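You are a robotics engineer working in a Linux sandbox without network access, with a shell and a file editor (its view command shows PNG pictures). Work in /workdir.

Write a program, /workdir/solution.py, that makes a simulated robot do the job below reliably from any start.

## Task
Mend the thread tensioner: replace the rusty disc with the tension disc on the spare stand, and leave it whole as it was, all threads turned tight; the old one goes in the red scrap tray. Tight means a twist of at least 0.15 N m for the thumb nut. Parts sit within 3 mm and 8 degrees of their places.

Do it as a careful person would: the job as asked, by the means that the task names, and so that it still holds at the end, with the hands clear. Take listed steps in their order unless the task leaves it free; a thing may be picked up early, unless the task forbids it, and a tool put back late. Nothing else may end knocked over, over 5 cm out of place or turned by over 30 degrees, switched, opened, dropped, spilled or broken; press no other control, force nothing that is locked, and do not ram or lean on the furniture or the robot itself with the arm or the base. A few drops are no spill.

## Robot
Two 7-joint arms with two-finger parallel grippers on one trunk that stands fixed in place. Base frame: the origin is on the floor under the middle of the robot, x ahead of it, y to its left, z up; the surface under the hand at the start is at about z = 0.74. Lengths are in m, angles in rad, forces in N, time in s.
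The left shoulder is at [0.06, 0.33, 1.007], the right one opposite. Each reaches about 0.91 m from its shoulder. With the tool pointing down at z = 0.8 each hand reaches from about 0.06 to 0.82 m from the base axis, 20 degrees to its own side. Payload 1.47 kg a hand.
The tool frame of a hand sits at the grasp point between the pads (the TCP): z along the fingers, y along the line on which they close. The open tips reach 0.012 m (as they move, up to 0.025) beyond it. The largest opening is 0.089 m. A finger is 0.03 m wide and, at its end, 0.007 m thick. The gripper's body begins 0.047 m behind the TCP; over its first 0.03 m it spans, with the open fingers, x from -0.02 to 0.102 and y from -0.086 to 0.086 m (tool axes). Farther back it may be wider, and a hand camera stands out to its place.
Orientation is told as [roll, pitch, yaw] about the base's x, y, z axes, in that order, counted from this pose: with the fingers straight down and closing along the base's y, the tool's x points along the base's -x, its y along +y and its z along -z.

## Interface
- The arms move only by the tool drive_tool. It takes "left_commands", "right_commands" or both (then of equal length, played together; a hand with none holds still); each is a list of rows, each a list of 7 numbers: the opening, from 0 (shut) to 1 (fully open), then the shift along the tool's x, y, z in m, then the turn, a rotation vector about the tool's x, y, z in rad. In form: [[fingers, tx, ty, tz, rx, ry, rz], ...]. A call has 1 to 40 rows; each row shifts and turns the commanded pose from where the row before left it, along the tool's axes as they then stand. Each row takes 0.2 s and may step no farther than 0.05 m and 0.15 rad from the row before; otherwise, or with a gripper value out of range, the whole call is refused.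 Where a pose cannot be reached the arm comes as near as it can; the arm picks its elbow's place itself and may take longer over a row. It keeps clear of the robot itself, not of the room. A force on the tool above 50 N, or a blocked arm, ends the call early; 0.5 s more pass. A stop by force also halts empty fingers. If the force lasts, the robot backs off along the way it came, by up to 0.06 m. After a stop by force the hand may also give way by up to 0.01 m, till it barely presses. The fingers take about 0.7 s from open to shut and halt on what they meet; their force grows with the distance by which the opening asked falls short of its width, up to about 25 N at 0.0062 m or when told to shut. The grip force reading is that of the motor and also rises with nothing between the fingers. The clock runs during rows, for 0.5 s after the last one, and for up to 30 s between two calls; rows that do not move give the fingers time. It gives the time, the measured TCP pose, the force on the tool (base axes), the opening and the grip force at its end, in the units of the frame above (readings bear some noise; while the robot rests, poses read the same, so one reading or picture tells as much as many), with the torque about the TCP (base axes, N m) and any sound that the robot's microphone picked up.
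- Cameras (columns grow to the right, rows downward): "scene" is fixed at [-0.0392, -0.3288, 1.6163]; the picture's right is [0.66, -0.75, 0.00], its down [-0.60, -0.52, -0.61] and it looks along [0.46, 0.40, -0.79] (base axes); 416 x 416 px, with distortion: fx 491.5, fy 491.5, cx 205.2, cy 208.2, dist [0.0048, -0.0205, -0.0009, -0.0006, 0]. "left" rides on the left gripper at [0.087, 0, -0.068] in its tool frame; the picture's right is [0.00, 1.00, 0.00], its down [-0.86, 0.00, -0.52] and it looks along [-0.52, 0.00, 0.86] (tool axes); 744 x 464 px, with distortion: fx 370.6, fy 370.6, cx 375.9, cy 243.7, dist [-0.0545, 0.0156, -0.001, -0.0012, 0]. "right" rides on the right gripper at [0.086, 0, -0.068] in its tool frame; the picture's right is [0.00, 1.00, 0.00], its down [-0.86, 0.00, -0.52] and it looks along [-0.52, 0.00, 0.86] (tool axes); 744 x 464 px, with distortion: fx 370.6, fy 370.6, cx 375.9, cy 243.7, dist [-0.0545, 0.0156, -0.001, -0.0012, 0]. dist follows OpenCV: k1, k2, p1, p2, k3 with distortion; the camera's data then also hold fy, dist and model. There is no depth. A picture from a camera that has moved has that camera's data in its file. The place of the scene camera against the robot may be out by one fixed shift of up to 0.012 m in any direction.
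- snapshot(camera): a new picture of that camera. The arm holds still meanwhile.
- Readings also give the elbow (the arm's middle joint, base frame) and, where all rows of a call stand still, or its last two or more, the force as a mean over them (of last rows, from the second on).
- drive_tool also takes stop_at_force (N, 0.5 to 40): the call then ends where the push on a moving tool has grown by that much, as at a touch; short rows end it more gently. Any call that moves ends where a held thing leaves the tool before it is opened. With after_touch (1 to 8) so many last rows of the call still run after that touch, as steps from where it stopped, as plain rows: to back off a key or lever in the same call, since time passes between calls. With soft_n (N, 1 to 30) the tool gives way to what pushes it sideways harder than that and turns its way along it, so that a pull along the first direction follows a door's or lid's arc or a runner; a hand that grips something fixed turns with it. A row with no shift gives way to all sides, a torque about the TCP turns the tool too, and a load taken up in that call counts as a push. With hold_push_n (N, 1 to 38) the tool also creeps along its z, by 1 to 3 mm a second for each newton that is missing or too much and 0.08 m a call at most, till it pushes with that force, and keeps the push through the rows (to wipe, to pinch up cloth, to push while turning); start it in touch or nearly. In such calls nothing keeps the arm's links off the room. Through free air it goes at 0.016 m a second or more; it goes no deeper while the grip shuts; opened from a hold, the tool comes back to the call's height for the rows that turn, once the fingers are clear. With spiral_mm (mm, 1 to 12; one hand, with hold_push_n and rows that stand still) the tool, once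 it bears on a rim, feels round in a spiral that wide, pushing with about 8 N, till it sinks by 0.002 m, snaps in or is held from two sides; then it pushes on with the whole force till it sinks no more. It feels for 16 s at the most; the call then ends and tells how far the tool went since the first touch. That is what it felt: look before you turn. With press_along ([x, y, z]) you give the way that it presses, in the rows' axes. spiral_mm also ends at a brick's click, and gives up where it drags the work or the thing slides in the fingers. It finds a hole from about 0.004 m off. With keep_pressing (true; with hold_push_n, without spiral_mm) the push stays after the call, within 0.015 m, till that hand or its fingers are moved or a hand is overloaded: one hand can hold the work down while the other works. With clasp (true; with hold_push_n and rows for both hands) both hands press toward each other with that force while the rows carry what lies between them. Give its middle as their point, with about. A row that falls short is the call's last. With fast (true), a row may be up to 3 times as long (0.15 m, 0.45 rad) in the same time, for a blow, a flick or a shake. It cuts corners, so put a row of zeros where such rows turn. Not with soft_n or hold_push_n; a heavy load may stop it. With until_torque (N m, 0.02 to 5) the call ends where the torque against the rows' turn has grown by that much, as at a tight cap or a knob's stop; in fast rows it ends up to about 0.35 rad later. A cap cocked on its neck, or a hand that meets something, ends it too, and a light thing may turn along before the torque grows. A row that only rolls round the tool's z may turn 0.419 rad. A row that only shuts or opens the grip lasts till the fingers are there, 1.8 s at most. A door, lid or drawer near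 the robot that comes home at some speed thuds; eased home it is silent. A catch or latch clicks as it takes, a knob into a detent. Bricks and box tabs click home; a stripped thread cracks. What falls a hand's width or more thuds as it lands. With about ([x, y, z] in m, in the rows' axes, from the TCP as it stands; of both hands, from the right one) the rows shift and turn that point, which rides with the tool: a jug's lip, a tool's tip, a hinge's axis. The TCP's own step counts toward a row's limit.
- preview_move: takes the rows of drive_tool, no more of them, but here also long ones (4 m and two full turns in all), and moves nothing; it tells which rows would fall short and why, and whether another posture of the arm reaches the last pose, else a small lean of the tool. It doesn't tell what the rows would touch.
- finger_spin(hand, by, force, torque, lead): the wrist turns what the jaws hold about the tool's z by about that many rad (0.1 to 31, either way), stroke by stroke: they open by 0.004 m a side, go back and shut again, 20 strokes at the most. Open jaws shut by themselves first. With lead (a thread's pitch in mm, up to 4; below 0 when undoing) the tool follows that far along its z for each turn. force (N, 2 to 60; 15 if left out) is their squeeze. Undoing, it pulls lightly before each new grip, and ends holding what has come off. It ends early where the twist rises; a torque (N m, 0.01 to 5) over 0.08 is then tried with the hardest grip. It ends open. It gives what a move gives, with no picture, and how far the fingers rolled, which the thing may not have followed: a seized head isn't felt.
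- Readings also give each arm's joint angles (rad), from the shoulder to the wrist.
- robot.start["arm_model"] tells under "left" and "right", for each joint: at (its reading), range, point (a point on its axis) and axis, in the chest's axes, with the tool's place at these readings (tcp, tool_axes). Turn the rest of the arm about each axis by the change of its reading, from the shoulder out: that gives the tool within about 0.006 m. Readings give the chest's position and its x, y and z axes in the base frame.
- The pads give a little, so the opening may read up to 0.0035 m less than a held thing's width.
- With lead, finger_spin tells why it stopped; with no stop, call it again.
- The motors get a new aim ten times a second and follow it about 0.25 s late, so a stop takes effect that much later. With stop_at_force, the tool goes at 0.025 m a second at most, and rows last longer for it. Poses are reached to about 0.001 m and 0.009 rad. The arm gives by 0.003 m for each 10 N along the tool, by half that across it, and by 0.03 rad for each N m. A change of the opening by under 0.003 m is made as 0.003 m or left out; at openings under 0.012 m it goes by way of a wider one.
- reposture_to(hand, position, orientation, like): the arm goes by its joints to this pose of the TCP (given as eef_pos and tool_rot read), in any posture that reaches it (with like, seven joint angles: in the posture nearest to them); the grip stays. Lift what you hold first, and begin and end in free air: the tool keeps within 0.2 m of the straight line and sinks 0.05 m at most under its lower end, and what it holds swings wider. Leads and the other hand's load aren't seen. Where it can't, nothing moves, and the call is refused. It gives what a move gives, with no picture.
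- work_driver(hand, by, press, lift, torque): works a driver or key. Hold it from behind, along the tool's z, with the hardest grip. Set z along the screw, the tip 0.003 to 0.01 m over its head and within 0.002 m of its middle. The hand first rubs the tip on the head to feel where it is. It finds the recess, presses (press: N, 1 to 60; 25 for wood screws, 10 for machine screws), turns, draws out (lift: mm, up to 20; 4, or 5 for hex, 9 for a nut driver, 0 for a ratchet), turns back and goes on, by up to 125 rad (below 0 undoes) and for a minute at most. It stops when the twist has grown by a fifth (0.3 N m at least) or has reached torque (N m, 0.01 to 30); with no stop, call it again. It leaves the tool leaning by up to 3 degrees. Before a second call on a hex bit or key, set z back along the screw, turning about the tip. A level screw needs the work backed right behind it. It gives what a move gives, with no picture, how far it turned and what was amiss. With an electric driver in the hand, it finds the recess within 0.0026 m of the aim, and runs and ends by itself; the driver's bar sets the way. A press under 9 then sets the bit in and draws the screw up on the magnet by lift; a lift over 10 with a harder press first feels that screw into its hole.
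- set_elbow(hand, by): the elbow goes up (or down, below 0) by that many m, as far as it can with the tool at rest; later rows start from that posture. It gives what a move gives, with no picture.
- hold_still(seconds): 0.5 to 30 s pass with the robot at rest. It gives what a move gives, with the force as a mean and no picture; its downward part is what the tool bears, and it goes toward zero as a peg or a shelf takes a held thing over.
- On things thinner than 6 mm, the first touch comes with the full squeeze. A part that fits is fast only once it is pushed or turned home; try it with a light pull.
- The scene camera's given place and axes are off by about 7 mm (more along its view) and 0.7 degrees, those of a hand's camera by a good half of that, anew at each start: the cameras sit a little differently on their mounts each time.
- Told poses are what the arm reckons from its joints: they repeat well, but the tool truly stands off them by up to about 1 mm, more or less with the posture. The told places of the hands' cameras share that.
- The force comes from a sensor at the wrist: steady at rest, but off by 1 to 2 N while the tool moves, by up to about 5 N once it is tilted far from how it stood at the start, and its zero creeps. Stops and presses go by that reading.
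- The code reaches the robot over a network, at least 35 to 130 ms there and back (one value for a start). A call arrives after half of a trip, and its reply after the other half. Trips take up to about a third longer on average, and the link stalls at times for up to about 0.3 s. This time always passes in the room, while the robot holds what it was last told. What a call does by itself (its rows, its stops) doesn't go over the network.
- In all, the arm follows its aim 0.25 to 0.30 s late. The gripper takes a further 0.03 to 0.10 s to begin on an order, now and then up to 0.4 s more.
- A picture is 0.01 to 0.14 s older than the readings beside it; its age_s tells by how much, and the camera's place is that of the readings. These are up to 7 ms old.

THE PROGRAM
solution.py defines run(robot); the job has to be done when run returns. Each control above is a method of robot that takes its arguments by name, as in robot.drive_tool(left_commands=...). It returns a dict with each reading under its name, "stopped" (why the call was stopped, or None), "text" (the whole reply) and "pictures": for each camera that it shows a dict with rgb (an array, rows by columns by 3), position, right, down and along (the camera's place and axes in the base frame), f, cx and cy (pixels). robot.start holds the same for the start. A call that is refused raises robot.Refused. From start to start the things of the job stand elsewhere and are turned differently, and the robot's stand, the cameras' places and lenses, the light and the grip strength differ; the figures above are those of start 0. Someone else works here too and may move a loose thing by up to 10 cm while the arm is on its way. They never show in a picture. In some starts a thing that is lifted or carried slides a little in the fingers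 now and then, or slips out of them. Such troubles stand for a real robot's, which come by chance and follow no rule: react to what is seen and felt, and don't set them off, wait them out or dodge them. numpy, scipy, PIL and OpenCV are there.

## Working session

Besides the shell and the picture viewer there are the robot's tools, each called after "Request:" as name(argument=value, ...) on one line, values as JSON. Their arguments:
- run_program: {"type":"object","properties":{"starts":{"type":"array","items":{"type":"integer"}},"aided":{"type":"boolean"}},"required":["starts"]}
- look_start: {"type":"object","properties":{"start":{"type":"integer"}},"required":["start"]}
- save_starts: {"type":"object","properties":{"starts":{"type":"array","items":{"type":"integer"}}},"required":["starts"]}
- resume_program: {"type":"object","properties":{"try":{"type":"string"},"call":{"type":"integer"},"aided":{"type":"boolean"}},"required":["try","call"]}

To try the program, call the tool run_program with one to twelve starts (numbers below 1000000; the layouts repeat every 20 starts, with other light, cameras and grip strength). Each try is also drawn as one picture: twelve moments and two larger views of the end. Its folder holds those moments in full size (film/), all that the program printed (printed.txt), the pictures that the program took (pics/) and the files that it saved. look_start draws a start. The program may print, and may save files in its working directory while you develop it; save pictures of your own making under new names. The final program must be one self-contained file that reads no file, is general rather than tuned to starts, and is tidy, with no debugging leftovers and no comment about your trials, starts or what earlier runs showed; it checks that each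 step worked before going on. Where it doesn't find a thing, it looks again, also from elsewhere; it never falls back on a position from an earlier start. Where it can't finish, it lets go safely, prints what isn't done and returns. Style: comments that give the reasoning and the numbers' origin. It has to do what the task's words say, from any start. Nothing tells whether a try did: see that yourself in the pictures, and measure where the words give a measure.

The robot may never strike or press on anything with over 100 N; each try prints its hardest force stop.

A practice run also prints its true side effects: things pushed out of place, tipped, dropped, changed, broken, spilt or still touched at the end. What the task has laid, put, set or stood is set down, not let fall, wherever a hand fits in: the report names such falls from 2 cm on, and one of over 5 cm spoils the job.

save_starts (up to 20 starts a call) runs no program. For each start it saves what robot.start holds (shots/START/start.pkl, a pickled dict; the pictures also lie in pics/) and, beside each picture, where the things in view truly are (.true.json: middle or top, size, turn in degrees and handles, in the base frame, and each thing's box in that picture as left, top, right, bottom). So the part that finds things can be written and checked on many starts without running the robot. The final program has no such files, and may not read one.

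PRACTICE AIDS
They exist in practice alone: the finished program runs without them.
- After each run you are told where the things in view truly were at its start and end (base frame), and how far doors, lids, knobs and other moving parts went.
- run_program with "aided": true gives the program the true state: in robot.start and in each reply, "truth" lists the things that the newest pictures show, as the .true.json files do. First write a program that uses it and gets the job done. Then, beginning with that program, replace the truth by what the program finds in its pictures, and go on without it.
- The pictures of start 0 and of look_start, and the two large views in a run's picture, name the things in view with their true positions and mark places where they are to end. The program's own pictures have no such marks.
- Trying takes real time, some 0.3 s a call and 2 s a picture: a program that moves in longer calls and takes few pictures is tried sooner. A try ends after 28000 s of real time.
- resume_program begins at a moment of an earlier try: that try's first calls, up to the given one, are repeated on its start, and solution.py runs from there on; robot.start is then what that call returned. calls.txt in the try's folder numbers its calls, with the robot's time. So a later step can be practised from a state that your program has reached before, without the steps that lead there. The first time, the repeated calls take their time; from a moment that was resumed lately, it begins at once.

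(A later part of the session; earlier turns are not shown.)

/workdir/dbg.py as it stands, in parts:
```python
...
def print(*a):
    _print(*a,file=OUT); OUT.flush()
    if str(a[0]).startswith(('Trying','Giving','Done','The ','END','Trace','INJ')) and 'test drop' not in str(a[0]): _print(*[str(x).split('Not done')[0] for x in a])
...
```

View /workdir/tray_check.png

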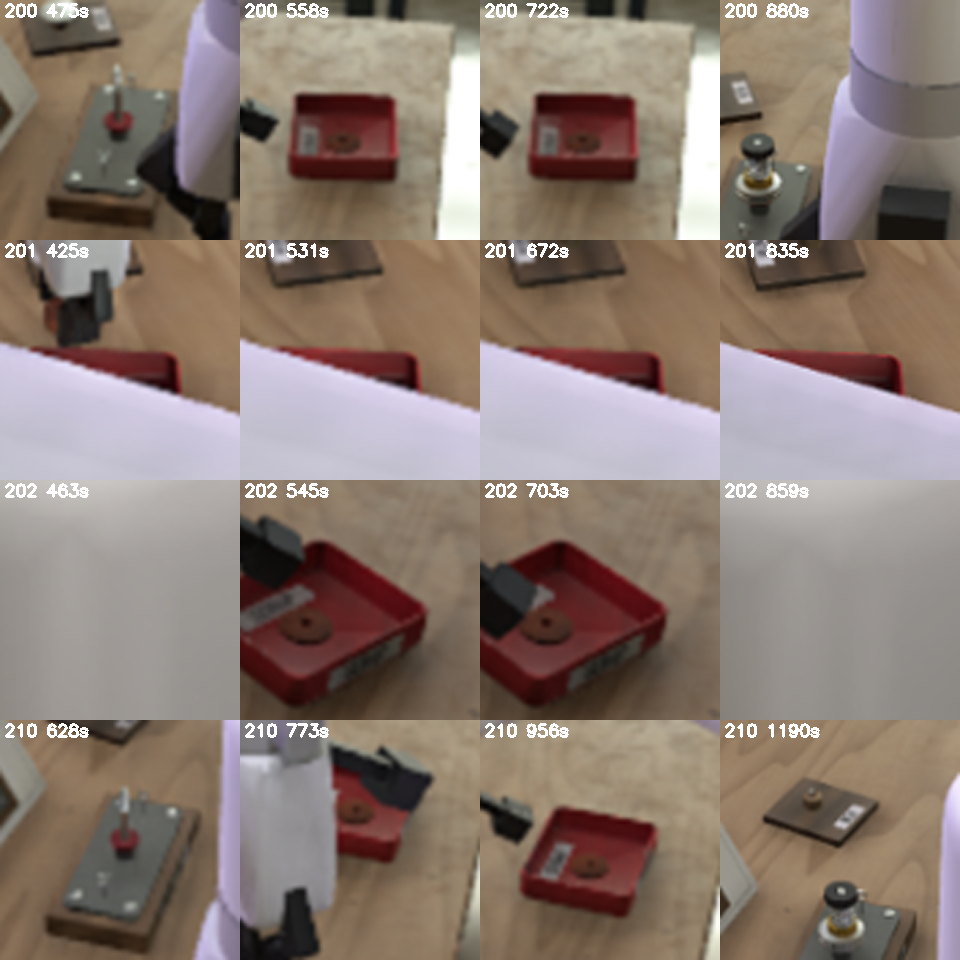

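```bash
cd /workdir && python3 - <<'E'
import cv2,glob,numpy as np,json
def red(f):
    im=cv2.imread(f); b,g,r=[im[...,k].astype(int) for k in range(3)]
    return ((r>60)&(r>2.2*g)&(r>2.0*b)).sum()
fs=sorted(glob.glob('runs/033_start201/pics/*_left.png')+glob.glob('runs/033_start201/pics/*_right.png'))
big=[f for f in fs if red(f)>12000]; print(big)
names=[big[-1]]+[f'runs/033_start210/pics/{n}_left.png' for n in (141,152,166,169,430,436,438,451,469,486,498)]
ts=[]
for f in names:
    im=cv2.resize(cv2.imread(f),(496,309)); cv2.putText(im,f[14:17]+' '+f.split('/')[-1][:-4],(4,18),0,0.6,(0,255,255),2); ts.append(im)
cv2.imwrite('m.png',np.vstack([np.hstack(ts[i:i+3]) for i in range(0,12,3)]))
E
sed -n 425,505p runs/033_start210/calls.txt | awk '{printf "%s:%s:%s ",$1,$2,substr($4,1,5)}'
```

```text
['runs/033_start201/pics/200_left.png', 'runs/033_start201/pics/201_left.png', 'runs/033_start201/pics/210_left.png', 'runs/033_start201/pics/211_left.png']
425:810.2:snaps 426:811.8:drive 427:813.6:repos 428:813.7:snaps 429:815.2:drive 430:817.1:repos 431:817.2:snaps 432:819.8:repos 433:819.9:snaps 434:822.1:repos 435:823.5:drive 436:824.6:drive 437:830.1:drive 438:831.7:hold_ 439:832.8:drive 440:835.5:drive 441:838.4:repos 442:838.5:snaps 443:840.0:drive 444:841.9:repos 445:841.9:snaps 446:843.5:drive 447:845.5:repos 448:845.6:snaps 449:848.2:repos 450:848.3:snaps 451:851.2:repos 452:852.6:drive 453:853.6:drive 454:859.3:drive 455:860.9:hold_ 456:861.9:drive 457:864.5:drive 458:868.2:repos 459:868.3:snaps 460:869.8:drive 461:871.6:repos 462:871.7:snaps 463:873.3:drive 464:875.4:repos 465:875.5:snaps 466:878.0:repos 467:878.1:snaps 468:883.9:repos 469:885.4:drive 470:886.4:drive 471:893.6:drive 472:895.1:drive 473:897.3:drive 474:900.7:drive 475:907.1:repos 476:908.4:drive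 477:909.4:drive 478:912.2:drive 479:915.2:drive 480:916.2:drive 481:917.4:drive 482:919.1:drive 483:920.5:drive 484:921.8:repos 485:921.9:snaps 486:924.5:repos 487:924.6:snaps 488:927.8:repos 489:929.2:drive 490:930.2:drive 491:937.2:drive 492:938.3:drive 493:939.3:drive 494:940.4:drive 495:941.8:drive 496:945.2:drive 497:945.3:snaps 498:946.8:repos 499:947.9:drive 500:947.9:snaps 501:950.5:drive 502:951.5:drive 503:952.5:drive 504:953.5:drive 505:954.6:drive 
```

View /workdir/m.png

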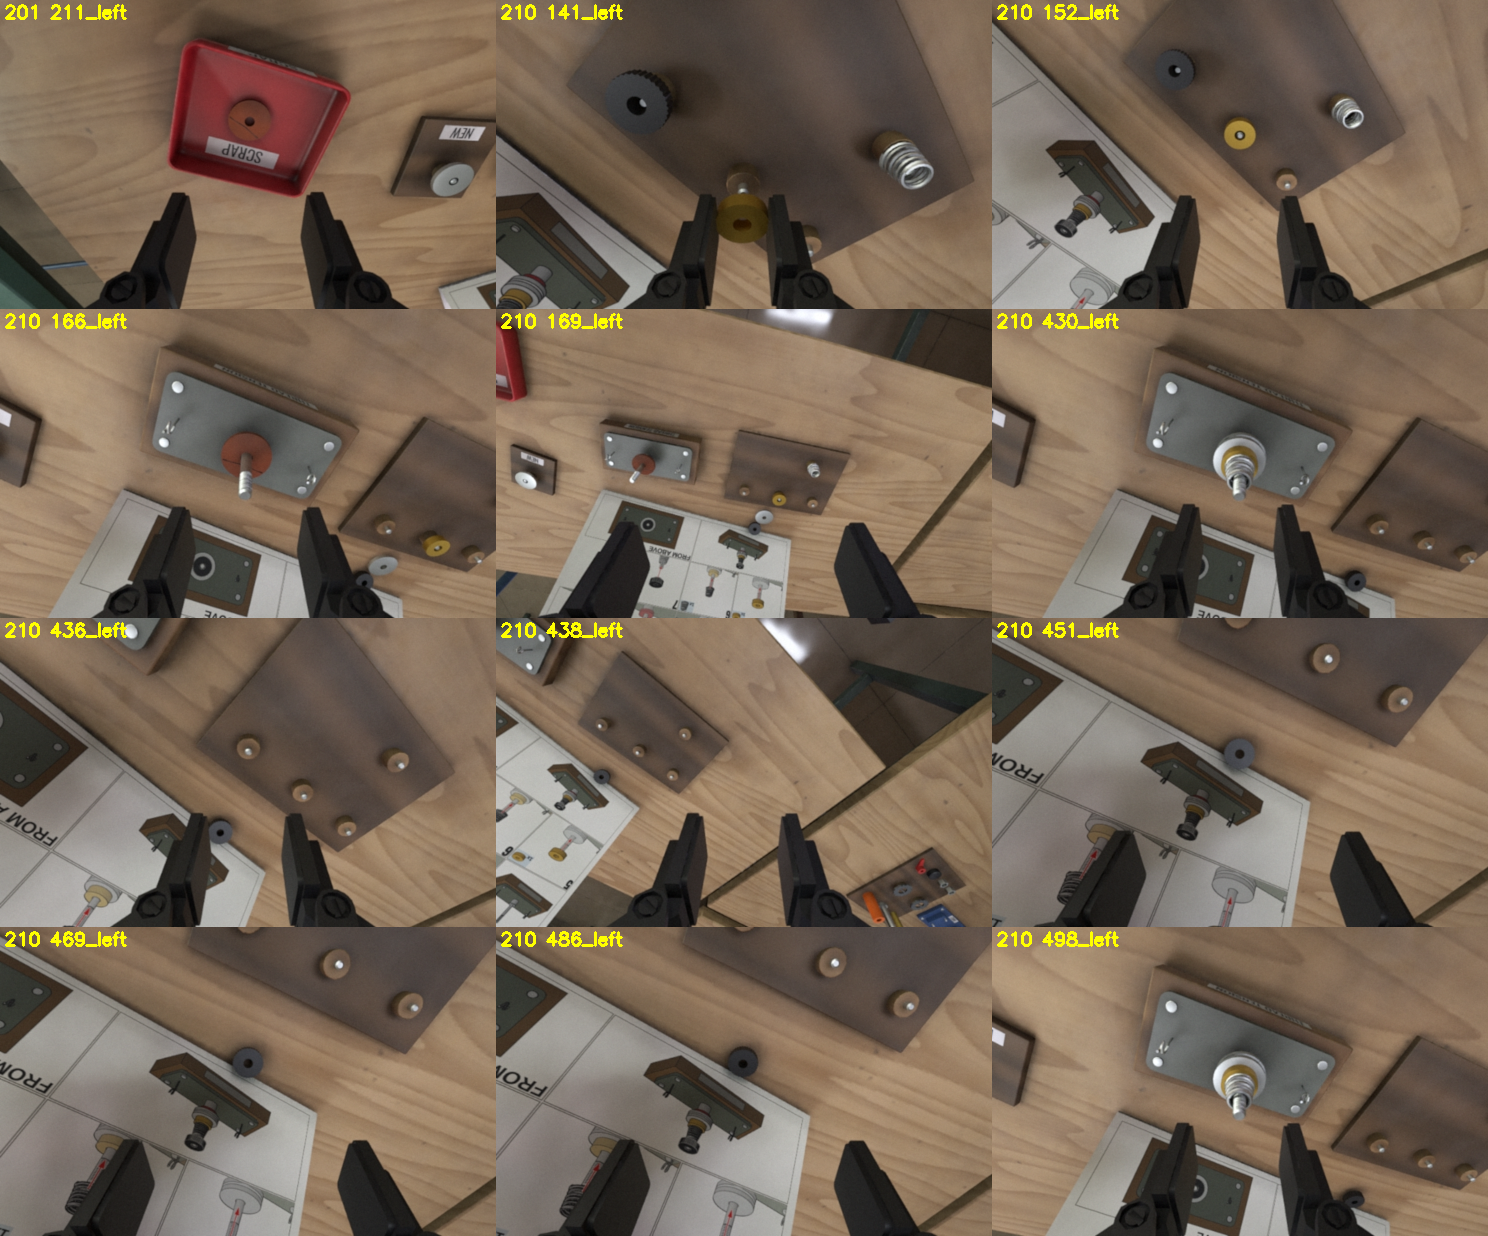

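Request:
run_program(starts=[212,213,214,215,216,217,218,219])

```text
start 212: the program ran to its end; ended at 881 s after 400 calls; force stops 0; side effects: none; picture: runs/034_start212/film.png
truly, at the start (base frame, m): tension disc middle [0.493, -0.044, 0.764], turned -100.0 degrees; tension disc middle [0.43, 0.16, 0.798], turned -90.0 degrees; brass collar middle [0.43, 0.16, 0.805], turned -90.0 degrees; cone spring middle [0.43, 0.16, 0.819], turned -90.0 degrees; thumb nut middle [0.43, 0.16, 0.835], turned -90.0 degrees; rusty disc middle [0.43, 0.16, 0.792], turned -90.0 degrees; red scrap tray top [0.304, -0.084, 0.744], turned -74.0 degrees; spare stand middle [0.483, -0.043, 0.754], turned -100.0 degrees; scrap tray middle [0.304, -0.084, 0.755], turned -74.0 degrees; peg board middle [0.43, 0.41, 0.754], turned -90.0 degrees; leaflet middle [0.702, 0.222, 0.873], turned -93.0 degrees
truly, at the end (base frame, m): tension disc middle [0.43, 0.16, 0.792], turned -84.0 degrees; tension disc middle [0.431, 0.16, 0.798], turned -86.0 degrees; brass collar middle [0.431, 0.16, 0.805], turned -84.0 degrees; cone spring middle [0.43, 0.159, 0.819], turned -42.0 degrees; thumb nut middle [0.43, 0.16, 0.835], turned 72.0 degrees; rusty disc middle [0.306, -0.087, 0.747], turned -143.0 degrees; red scrap tray top [0.304, -0.084, 0.744], turned -74.0 degrees; peg board middle [0.43, 0.41, 0.754], turned -90.0 degrees
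Trying again: the cone spring has slid in the fingers.
Trying again: the cone spring has slid in the fingers.
Done: the spare disc is fitted, the nut is tight and the rusty disc is in the tray.

start 213: the program ran to its end; ended at 986 s after 477 calls; force stops 0; side effects: none; picture: runs/034_start213/film.png
truly, at the start (base frame, m): tension disc middle [0.644, -0.139, 0.764], turned -92.0 degrees; tension disc middle [0.58, 0.06, 0.798], turned -90.0 degrees; brass collar middle [0.58, 0.06, 0.805], turned -90.0 degrees; cone spring middle [0.58, 0.06, 0.819], turned -90.0 degrees; thumb nut middle [0.58, 0.06, 0.835], turned -90.0 degrees; rusty disc middle [0.58, 0.06, 0.792], turned -90.0 degrees; red scrap tray top [0.452, -0.247, 0.744], turned -75.0 degrees; scrap tray middle [0.452, -0.247, 0.755], turned -75.0 degrees
truly, at the end (base frame, m): tension disc middle [0.58, 0.06, 0.792], turned -73.0 degrees; tension disc middle [0.58, 0.06, 0.798], turned -86.0 degrees; brass collar middle [0.58, 0.06, 0.805], turned -83.0 degrees; cone spring middle [0.581, 0.06, 0.819], turned -90.0 degrees; thumb nut middle [0.58, 0.06, 0.835], turned 73.0 degrees; rusty disc middle [0.454, -0.248, 0.747], turned -21.0 degrees; red scrap tray top [0.452, -0.247, 0.744], turned -75.0 degrees; scrap tray middle [0.452, -0.247, 0.755], turned -75.0 degrees; peg board middle [0.581, 0.31, 0.754], turned -90.0 degrees
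Trying again: it slipped out of the fingers.
Trying again: it slipped out of the fingers.
Trying again: it slipped out of the fingers.
Done: the spare disc is fitted, the nut is tight and the rusty disc is in the tray.

start 214: the program ran to its end; ended at 817 s after 355 calls; force stops 0; side effects: none; picture: runs/034_start214/film.png
truly, at the start (base frame, m): tension disc middle [0.57, 0.068, 0.764], turned -80.0 degrees; tension disc middle [0.53, 0.21, 0.798], turned -90.0 degrees; brass collar middle [0.53, 0.21, 0.805], turned -90.0 degrees; cone spring middle [0.53, 0.21, 0.819], turned -90.0 degrees; thumb nut middle [0.53, 0.21, 0.835], turned -90.0 degrees; rusty disc middle [0.53, 0.21, 0.792], turned -90.0 degrees; red scrap tray top [0.469, -0.087, 0.744], turned -66.0 degrees; scrap tray middle [0.469, -0.087, 0.755], turned -66.0 degrees; spare stand middle [0.56, 0.066, 0.754], turned -80.0 degrees; peg board middle [0.53, 0.46, 0.754], turned -90.0 degrees
truly, at the end (base frame, m): tension disc middle [0.529, 0.21, 0.792], turned -68.0 degrees; tension disc middle [0.53, 0.209, 0.798], turned -91.0 degrees; brass collar middle [0.531, 0.21, 0.805], turned -91.0 degrees; cone spring middle [0.53, 0.209, 0.819], turned -89.0 degrees; thumb nut middle [0.53, 0.21, 0.835], turned 67.0 degrees; rusty disc middle [0.47, -0.089, 0.747], turned -140.0 degrees; red scrap tray top [0.469, -0.087, 0.744], turned -66.0 degrees; peg board middle [0.53, 0.46, 0.754], turned -90.0 degrees
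Done: the spare disc is fitted, the nut is tight and the rusty disc is in the tray.

start 215: the program ran to its end; ended at 831 s after 356 calls; force stops 0; side effects: none; picture: runs/034_start215/film.png
truly, at the start (base frame, m): tension disc middle [0.569, 0.061, 0.764], turned -103.0 degrees; tension disc middle [0.53, 0.21, 0.798], turned -90.0 degrees; brass collar middle [0.53, 0.21, 0.805], turned -90.0 degrees; cone spring middle [0.53, 0.21, 0.819], turned -90.0 degrees; thumb nut middle [0.53, 0.21, 0.835], turned -90.0 degrees; rusty disc middle [0.53, 0.21, 0.792], turned -90.0 degrees; red scrap tray top [0.409, 0.014, 0.744], turned -89.0 degrees; spare stand middle [0.56, 0.064, 0.754], turned -103.0 degrees; scrap tray middle [0.409, 0.014, 0.755], turned -89.0 degrees; peg board middle [0.53, 0.46, 0.754], turned -90.0 degrees
truly, at the end (base frame, m): tension disc middle [0.53, 0.21, 0.792], turned -90.0 degrees; tension disc middle [0.53, 0.21, 0.798], turned -90.0 degrees; brass collar middle [0.53, 0.21, 0.805], turned -90.0 degrees; cone spring middle [0.53, 0.21, 0.819], turned -88.0 degrees; thumb nut middle [0.53, 0.21, 0.835], turned 62.0 degrees; rusty disc middle [0.409, 0.015, 0.747], turned -174.0 degrees; red scrap tray top [0.409, 0.014, 0.744], turned -89.0 degrees; peg board middle [0.53, 0.46, 0.754], turned -90.0 degrees
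Done: the spare disc is fitted, the nut is tight and the rusty disc is in the tray.

start 216: the program ran to its end; ended at 892 s after 414 calls; force stops 0; side effects: none; picture: runs/034_start216/film.png
truly, at the start (base frame, m): tension disc middle [0.623, -0.082, 0.764], turned -114.0 degrees; tension disc middle [0.53, 0.06, 0.798], turned -90.0 degrees; brass collar middle [0.53, 0.06, 0.805], turned -90.0 degrees; cone spring middle [0.53, 0.06, 0.819], turned -90.0 degrees; thumb nut middle [0.53, 0.06, 0.835], turned -90.0 degrees; rusty disc middle [0.53, 0.06, 0.792], turned -90.0 degrees; red scrap tray top [0.402, -0.099, 0.744], turned -64.0 degrees; peg board middle [0.53, 0.31, 0.754], turned -90.0 degrees; scrap tray middle [0.402, -0.099, 0.755], turned -64.0 degrees
truly, at the end (base frame, m): tension disc middle [0.53, 0.061, 0.792], turned -98.0 degrees; tension disc middle [0.531, 0.06, 0.798], turned -90.0 degrees; brass collar middle [0.53, 0.06, 0.805], turned -89.0 degrees; cone spring middle [0.53, 0.06, 0.819], turned -91.0 degrees; thumb nut middle [0.53, 0.06, 0.835], turned 72.0 degrees; peg board middle [0.53, 0.31, 0.754], turned -90.0 degrees
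Done: the spare disc is fitted, the nut is tight and the rusty disc is in the tray.

start 217: the program ran to its end; ended at 921 s after 423 calls; force stops 0; side effects: none; picture: runs/034_start217/film.png
truly, at the start (base frame, m): tension disc middle [0.529, -0.028, 0.764], turned -91.0 degrees; tension disc middle [0.43, 0.11, 0.798], turned -90.0 degrees; brass collar middle [0.43, 0.11, 0.805], turned -90.0 degrees; cone spring middle [0.43, 0.11, 0.819], turned -90.0 degrees; thumb nut middle [0.43, 0.11, 0.835], turned -90.0 degrees; rusty disc middle [0.43, 0.11, 0.792], turned -90.0 degrees; red scrap tray top [0.379, -0.195, 0.744], turned -66.0 degrees; peg board middle [0.43, 0.36, 0.754], turned -90.0 degrees; scrap tray middle [0.379, -0.195, 0.755], turned -66.0 degrees; spare stand middle [0.519, -0.028, 0.754], turned -91.0 degrees
truly, at the end (base frame, m): tension disc middle [0.43, 0.11, 0.792], turned -75.0 degrees; tension disc middle [0.43, 0.111, 0.798], turned -79.0 degrees; brass collar middle [0.43, 0.111, 0.805], turned -86.0 degrees; cone spring middle [0.431, 0.11, 0.819], turned -91.0 degrees; thumb nut middle [0.43, 0.11, 0.835], turned 74.0 degrees; peg board middle [0.43, 0.36, 0.754], turned -90.0 degrees
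Done: the spare disc is fitted, the nut is tight and the rusty disc is in the tray.

start 218: the program ran to its end; ended at 892 s after 425 calls; force stops 0; side effects: none; picture: runs/034_start218/film.png
truly, at the start (base frame, m): tension disc middle [0.59, -0.144, 0.764], turned -93.0 degrees; tension disc middle [0.53, 0.06, 0.798], turned -90.0 degrees; brass collar middle [0.53, 0.06, 0.805], turned -90.0 degrees; cone spring middle [0.53, 0.06, 0.819], turned -90.0 degrees; thumb nut middle [0.53, 0.06, 0.835], turned -90.0 degrees; rusty disc middle [0.53, 0.06, 0.792], turned -90.0 degrees; red scrap tray top [0.426, -0.181, 0.744], turned -54.0 degrees; scrap tray middle [0.426, -0.181, 0.755], turned -54.0 degrees; spare stand middle [0.58, -0.143, 0.754], turned -93.0 degrees; peg board middle [0.53, 0.31, 0.754], turned -90.0 degrees
truly, at the end (base frame, m): tension disc middle [0.53, 0.06, 0.792], turned -73.0 degrees; tension disc middle [0.531, 0.059, 0.798], turned -85.0 degrees; brass collar middle [0.529, 0.06, 0.805], turned -85.0 degrees; cone spring middle [0.529, 0.059, 0.819], turned -91.0 degrees; thumb nut middle [0.53, 0.06, 0.835], turned 71.0 degrees; rusty disc middle [0.425, -0.181, 0.747], turned -99.0 degrees; red scrap tray top [0.426, -0.181, 0.744], turned -54.0 degrees; peg board middle [0.53, 0.31, 0.754], turned -90.0 degrees
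Done: the spare disc is fitted, the nut is tight and the rusty disc is in the tray.

start 219: the program ran to its end; ended at 1032 s after 489 calls; force stops 0; side effects: none; picture: runs/034_start219/film.png
truly, at the start (base frame, m): tension disc middle [0.541, -0.11, 0.764], turned -64.0 degrees; tension disc middle [0.43, 0.06, 0.798], turned -90.0 degrees; brass collar middle [0.43, 0.06, 0.805], turned -90.0 degrees; cone spring middle [0.43, 0.06, 0.819], turned -90.0 degrees; thumb nut middle [0.43, 0.06, 0.835], turned -90.0 degrees; rusty disc middle [0.43, 0.06, 0.792], turned -90.0 degrees; red scrap tray top [0.34, -0.218, 0.744], turned -80.0 degrees; scrap tray middle [0.34, -0.218, 0.755], turned -80.0 degrees; spare stand middle [0.532, -0.114, 0.754], turned -64.0 degrees; peg board middle [0.43, 0.31, 0.754], turned -90.0 degrees; leaflet middle [0.699, 0.189, 0.873], turned -70.0 degrees
truly, at the end (base frame, m): tension disc middle [0.43, 0.06, 0.792], turned -48.0 degrees; tension disc middle [0.43, 0.06, 0.798], turned -32.0 degrees; brass collar middle [0.43, 0.06, 0.805], turned -90.0 degrees; cone spring middle [0.431, 0.06, 0.819], turned -75.0 degrees; thumb nut middle [0.43, 0.06, 0.835], turned 67.0 degrees; peg board middle [0.434, 0.309, 0.754], turned -92.0 degrees; scrap tray middle [0.34, -0.218, 0.755], turned -80.0 degrees
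Trying again: it slipped out of the fingers.
Trying again: the tension disc has slid in the fingers.
Trying again: the cone spring has slid in the fingers.
Done: the spare disc is fitted, the nut is tight and the rusty disc is in the tray.
```

```bash
cd /workdir && cmp solution.py runs/034_start219/solution.py && cmp solution.py runs/033_start200/solution.py && echo same && python3 - <<'E'
import cv2,glob,numpy as np
def red(f):
    im=cv2.imread(f); b,g,r=[im[...,k].astype(int) for k in range(3)]
    return ((r>50)&(r>2.2*g)&(r>2.0*b)).sum()
top,bot=[],[]
for s in (216,217,219):
    fs=sorted(glob.glob(f'runs/034_start{s}/pics/*_left.png')+glob.glob(f'runs/034_start{s}/pics/*_right.png'))
    f=[f for f in fs if red(f)>12000][-1]
    im=cv2.resize(cv2.imread(f),(496,309)); cv2.putText(im,f'{s} '+f.split('/')[-1][:-4],(4,18),0,0.6,(0,255,255),2); top.append(im)
    f=sorted(glob.glob(f'runs/034_start{s}/film/*.png'))[-2]
    im=cv2.resize(cv2.imread(f),(496,496)); cv2.putText(im,f'{s} '+f.split('/')[-1][:-4],(4,18),0,0.6,(0,255,255),2); bot.append(im)
cv2.imwrite('m.png',np.vstack([np.hstack(top),np.hstack(bot)]))
E
cat runs/03[34]_start*/printed.txt | sort | uniq -c
```

```text
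same
     20 Done: the spare disc is fitted, the nut is tight and the rusty disc is in the tray.
      7 Trying again: it slipped out of the fingers.
      3 Trying again: something is in the way of the thumb nut.
      3 Trying again: the cone spring has slid in the fingers.
      2 Trying again: the tension disc has slid in the fingers.
      1 Trying again: the thumb nut or its peg isn't to be seen on the peg board.
```

View /workdir/m.png

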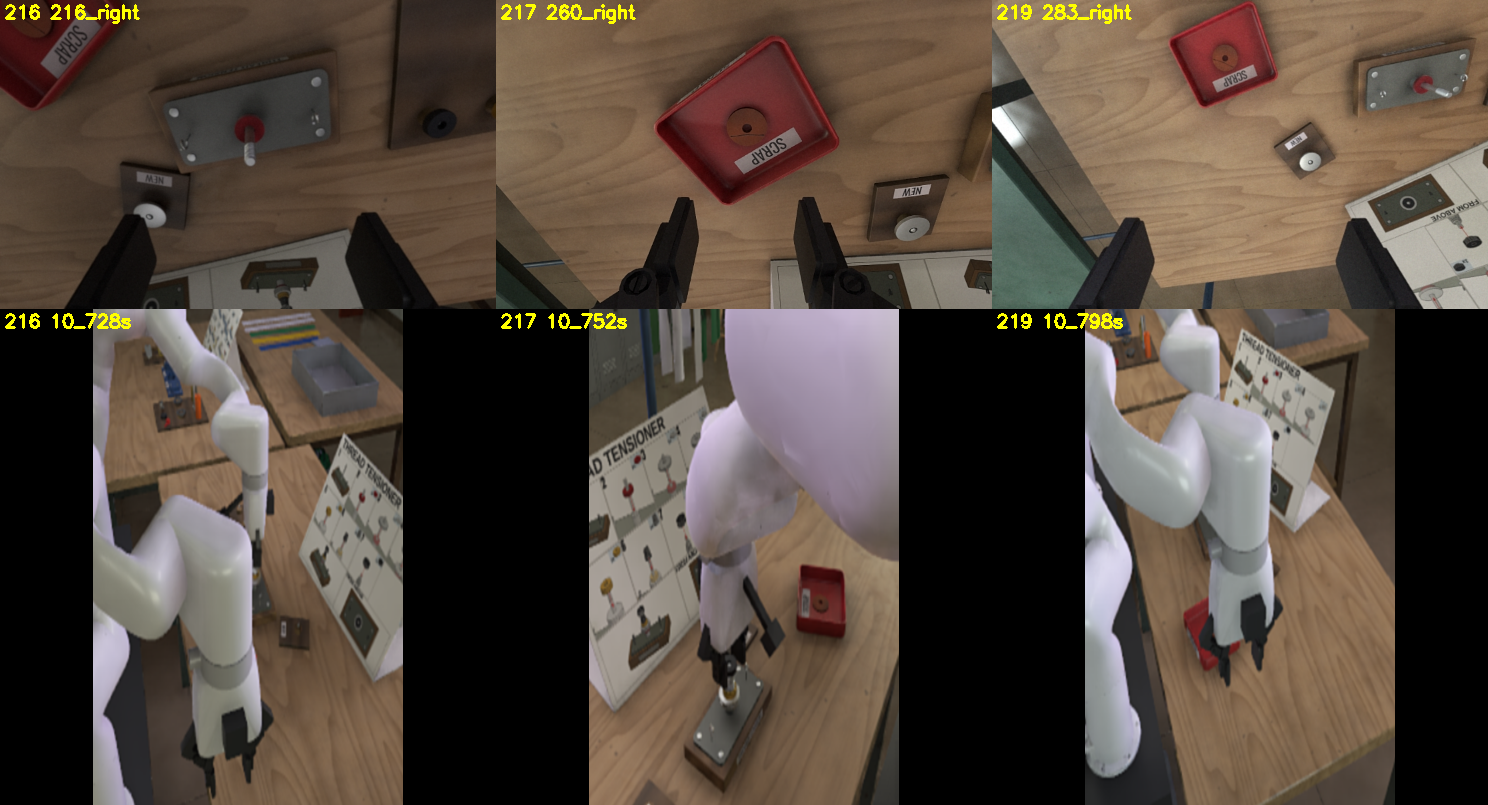

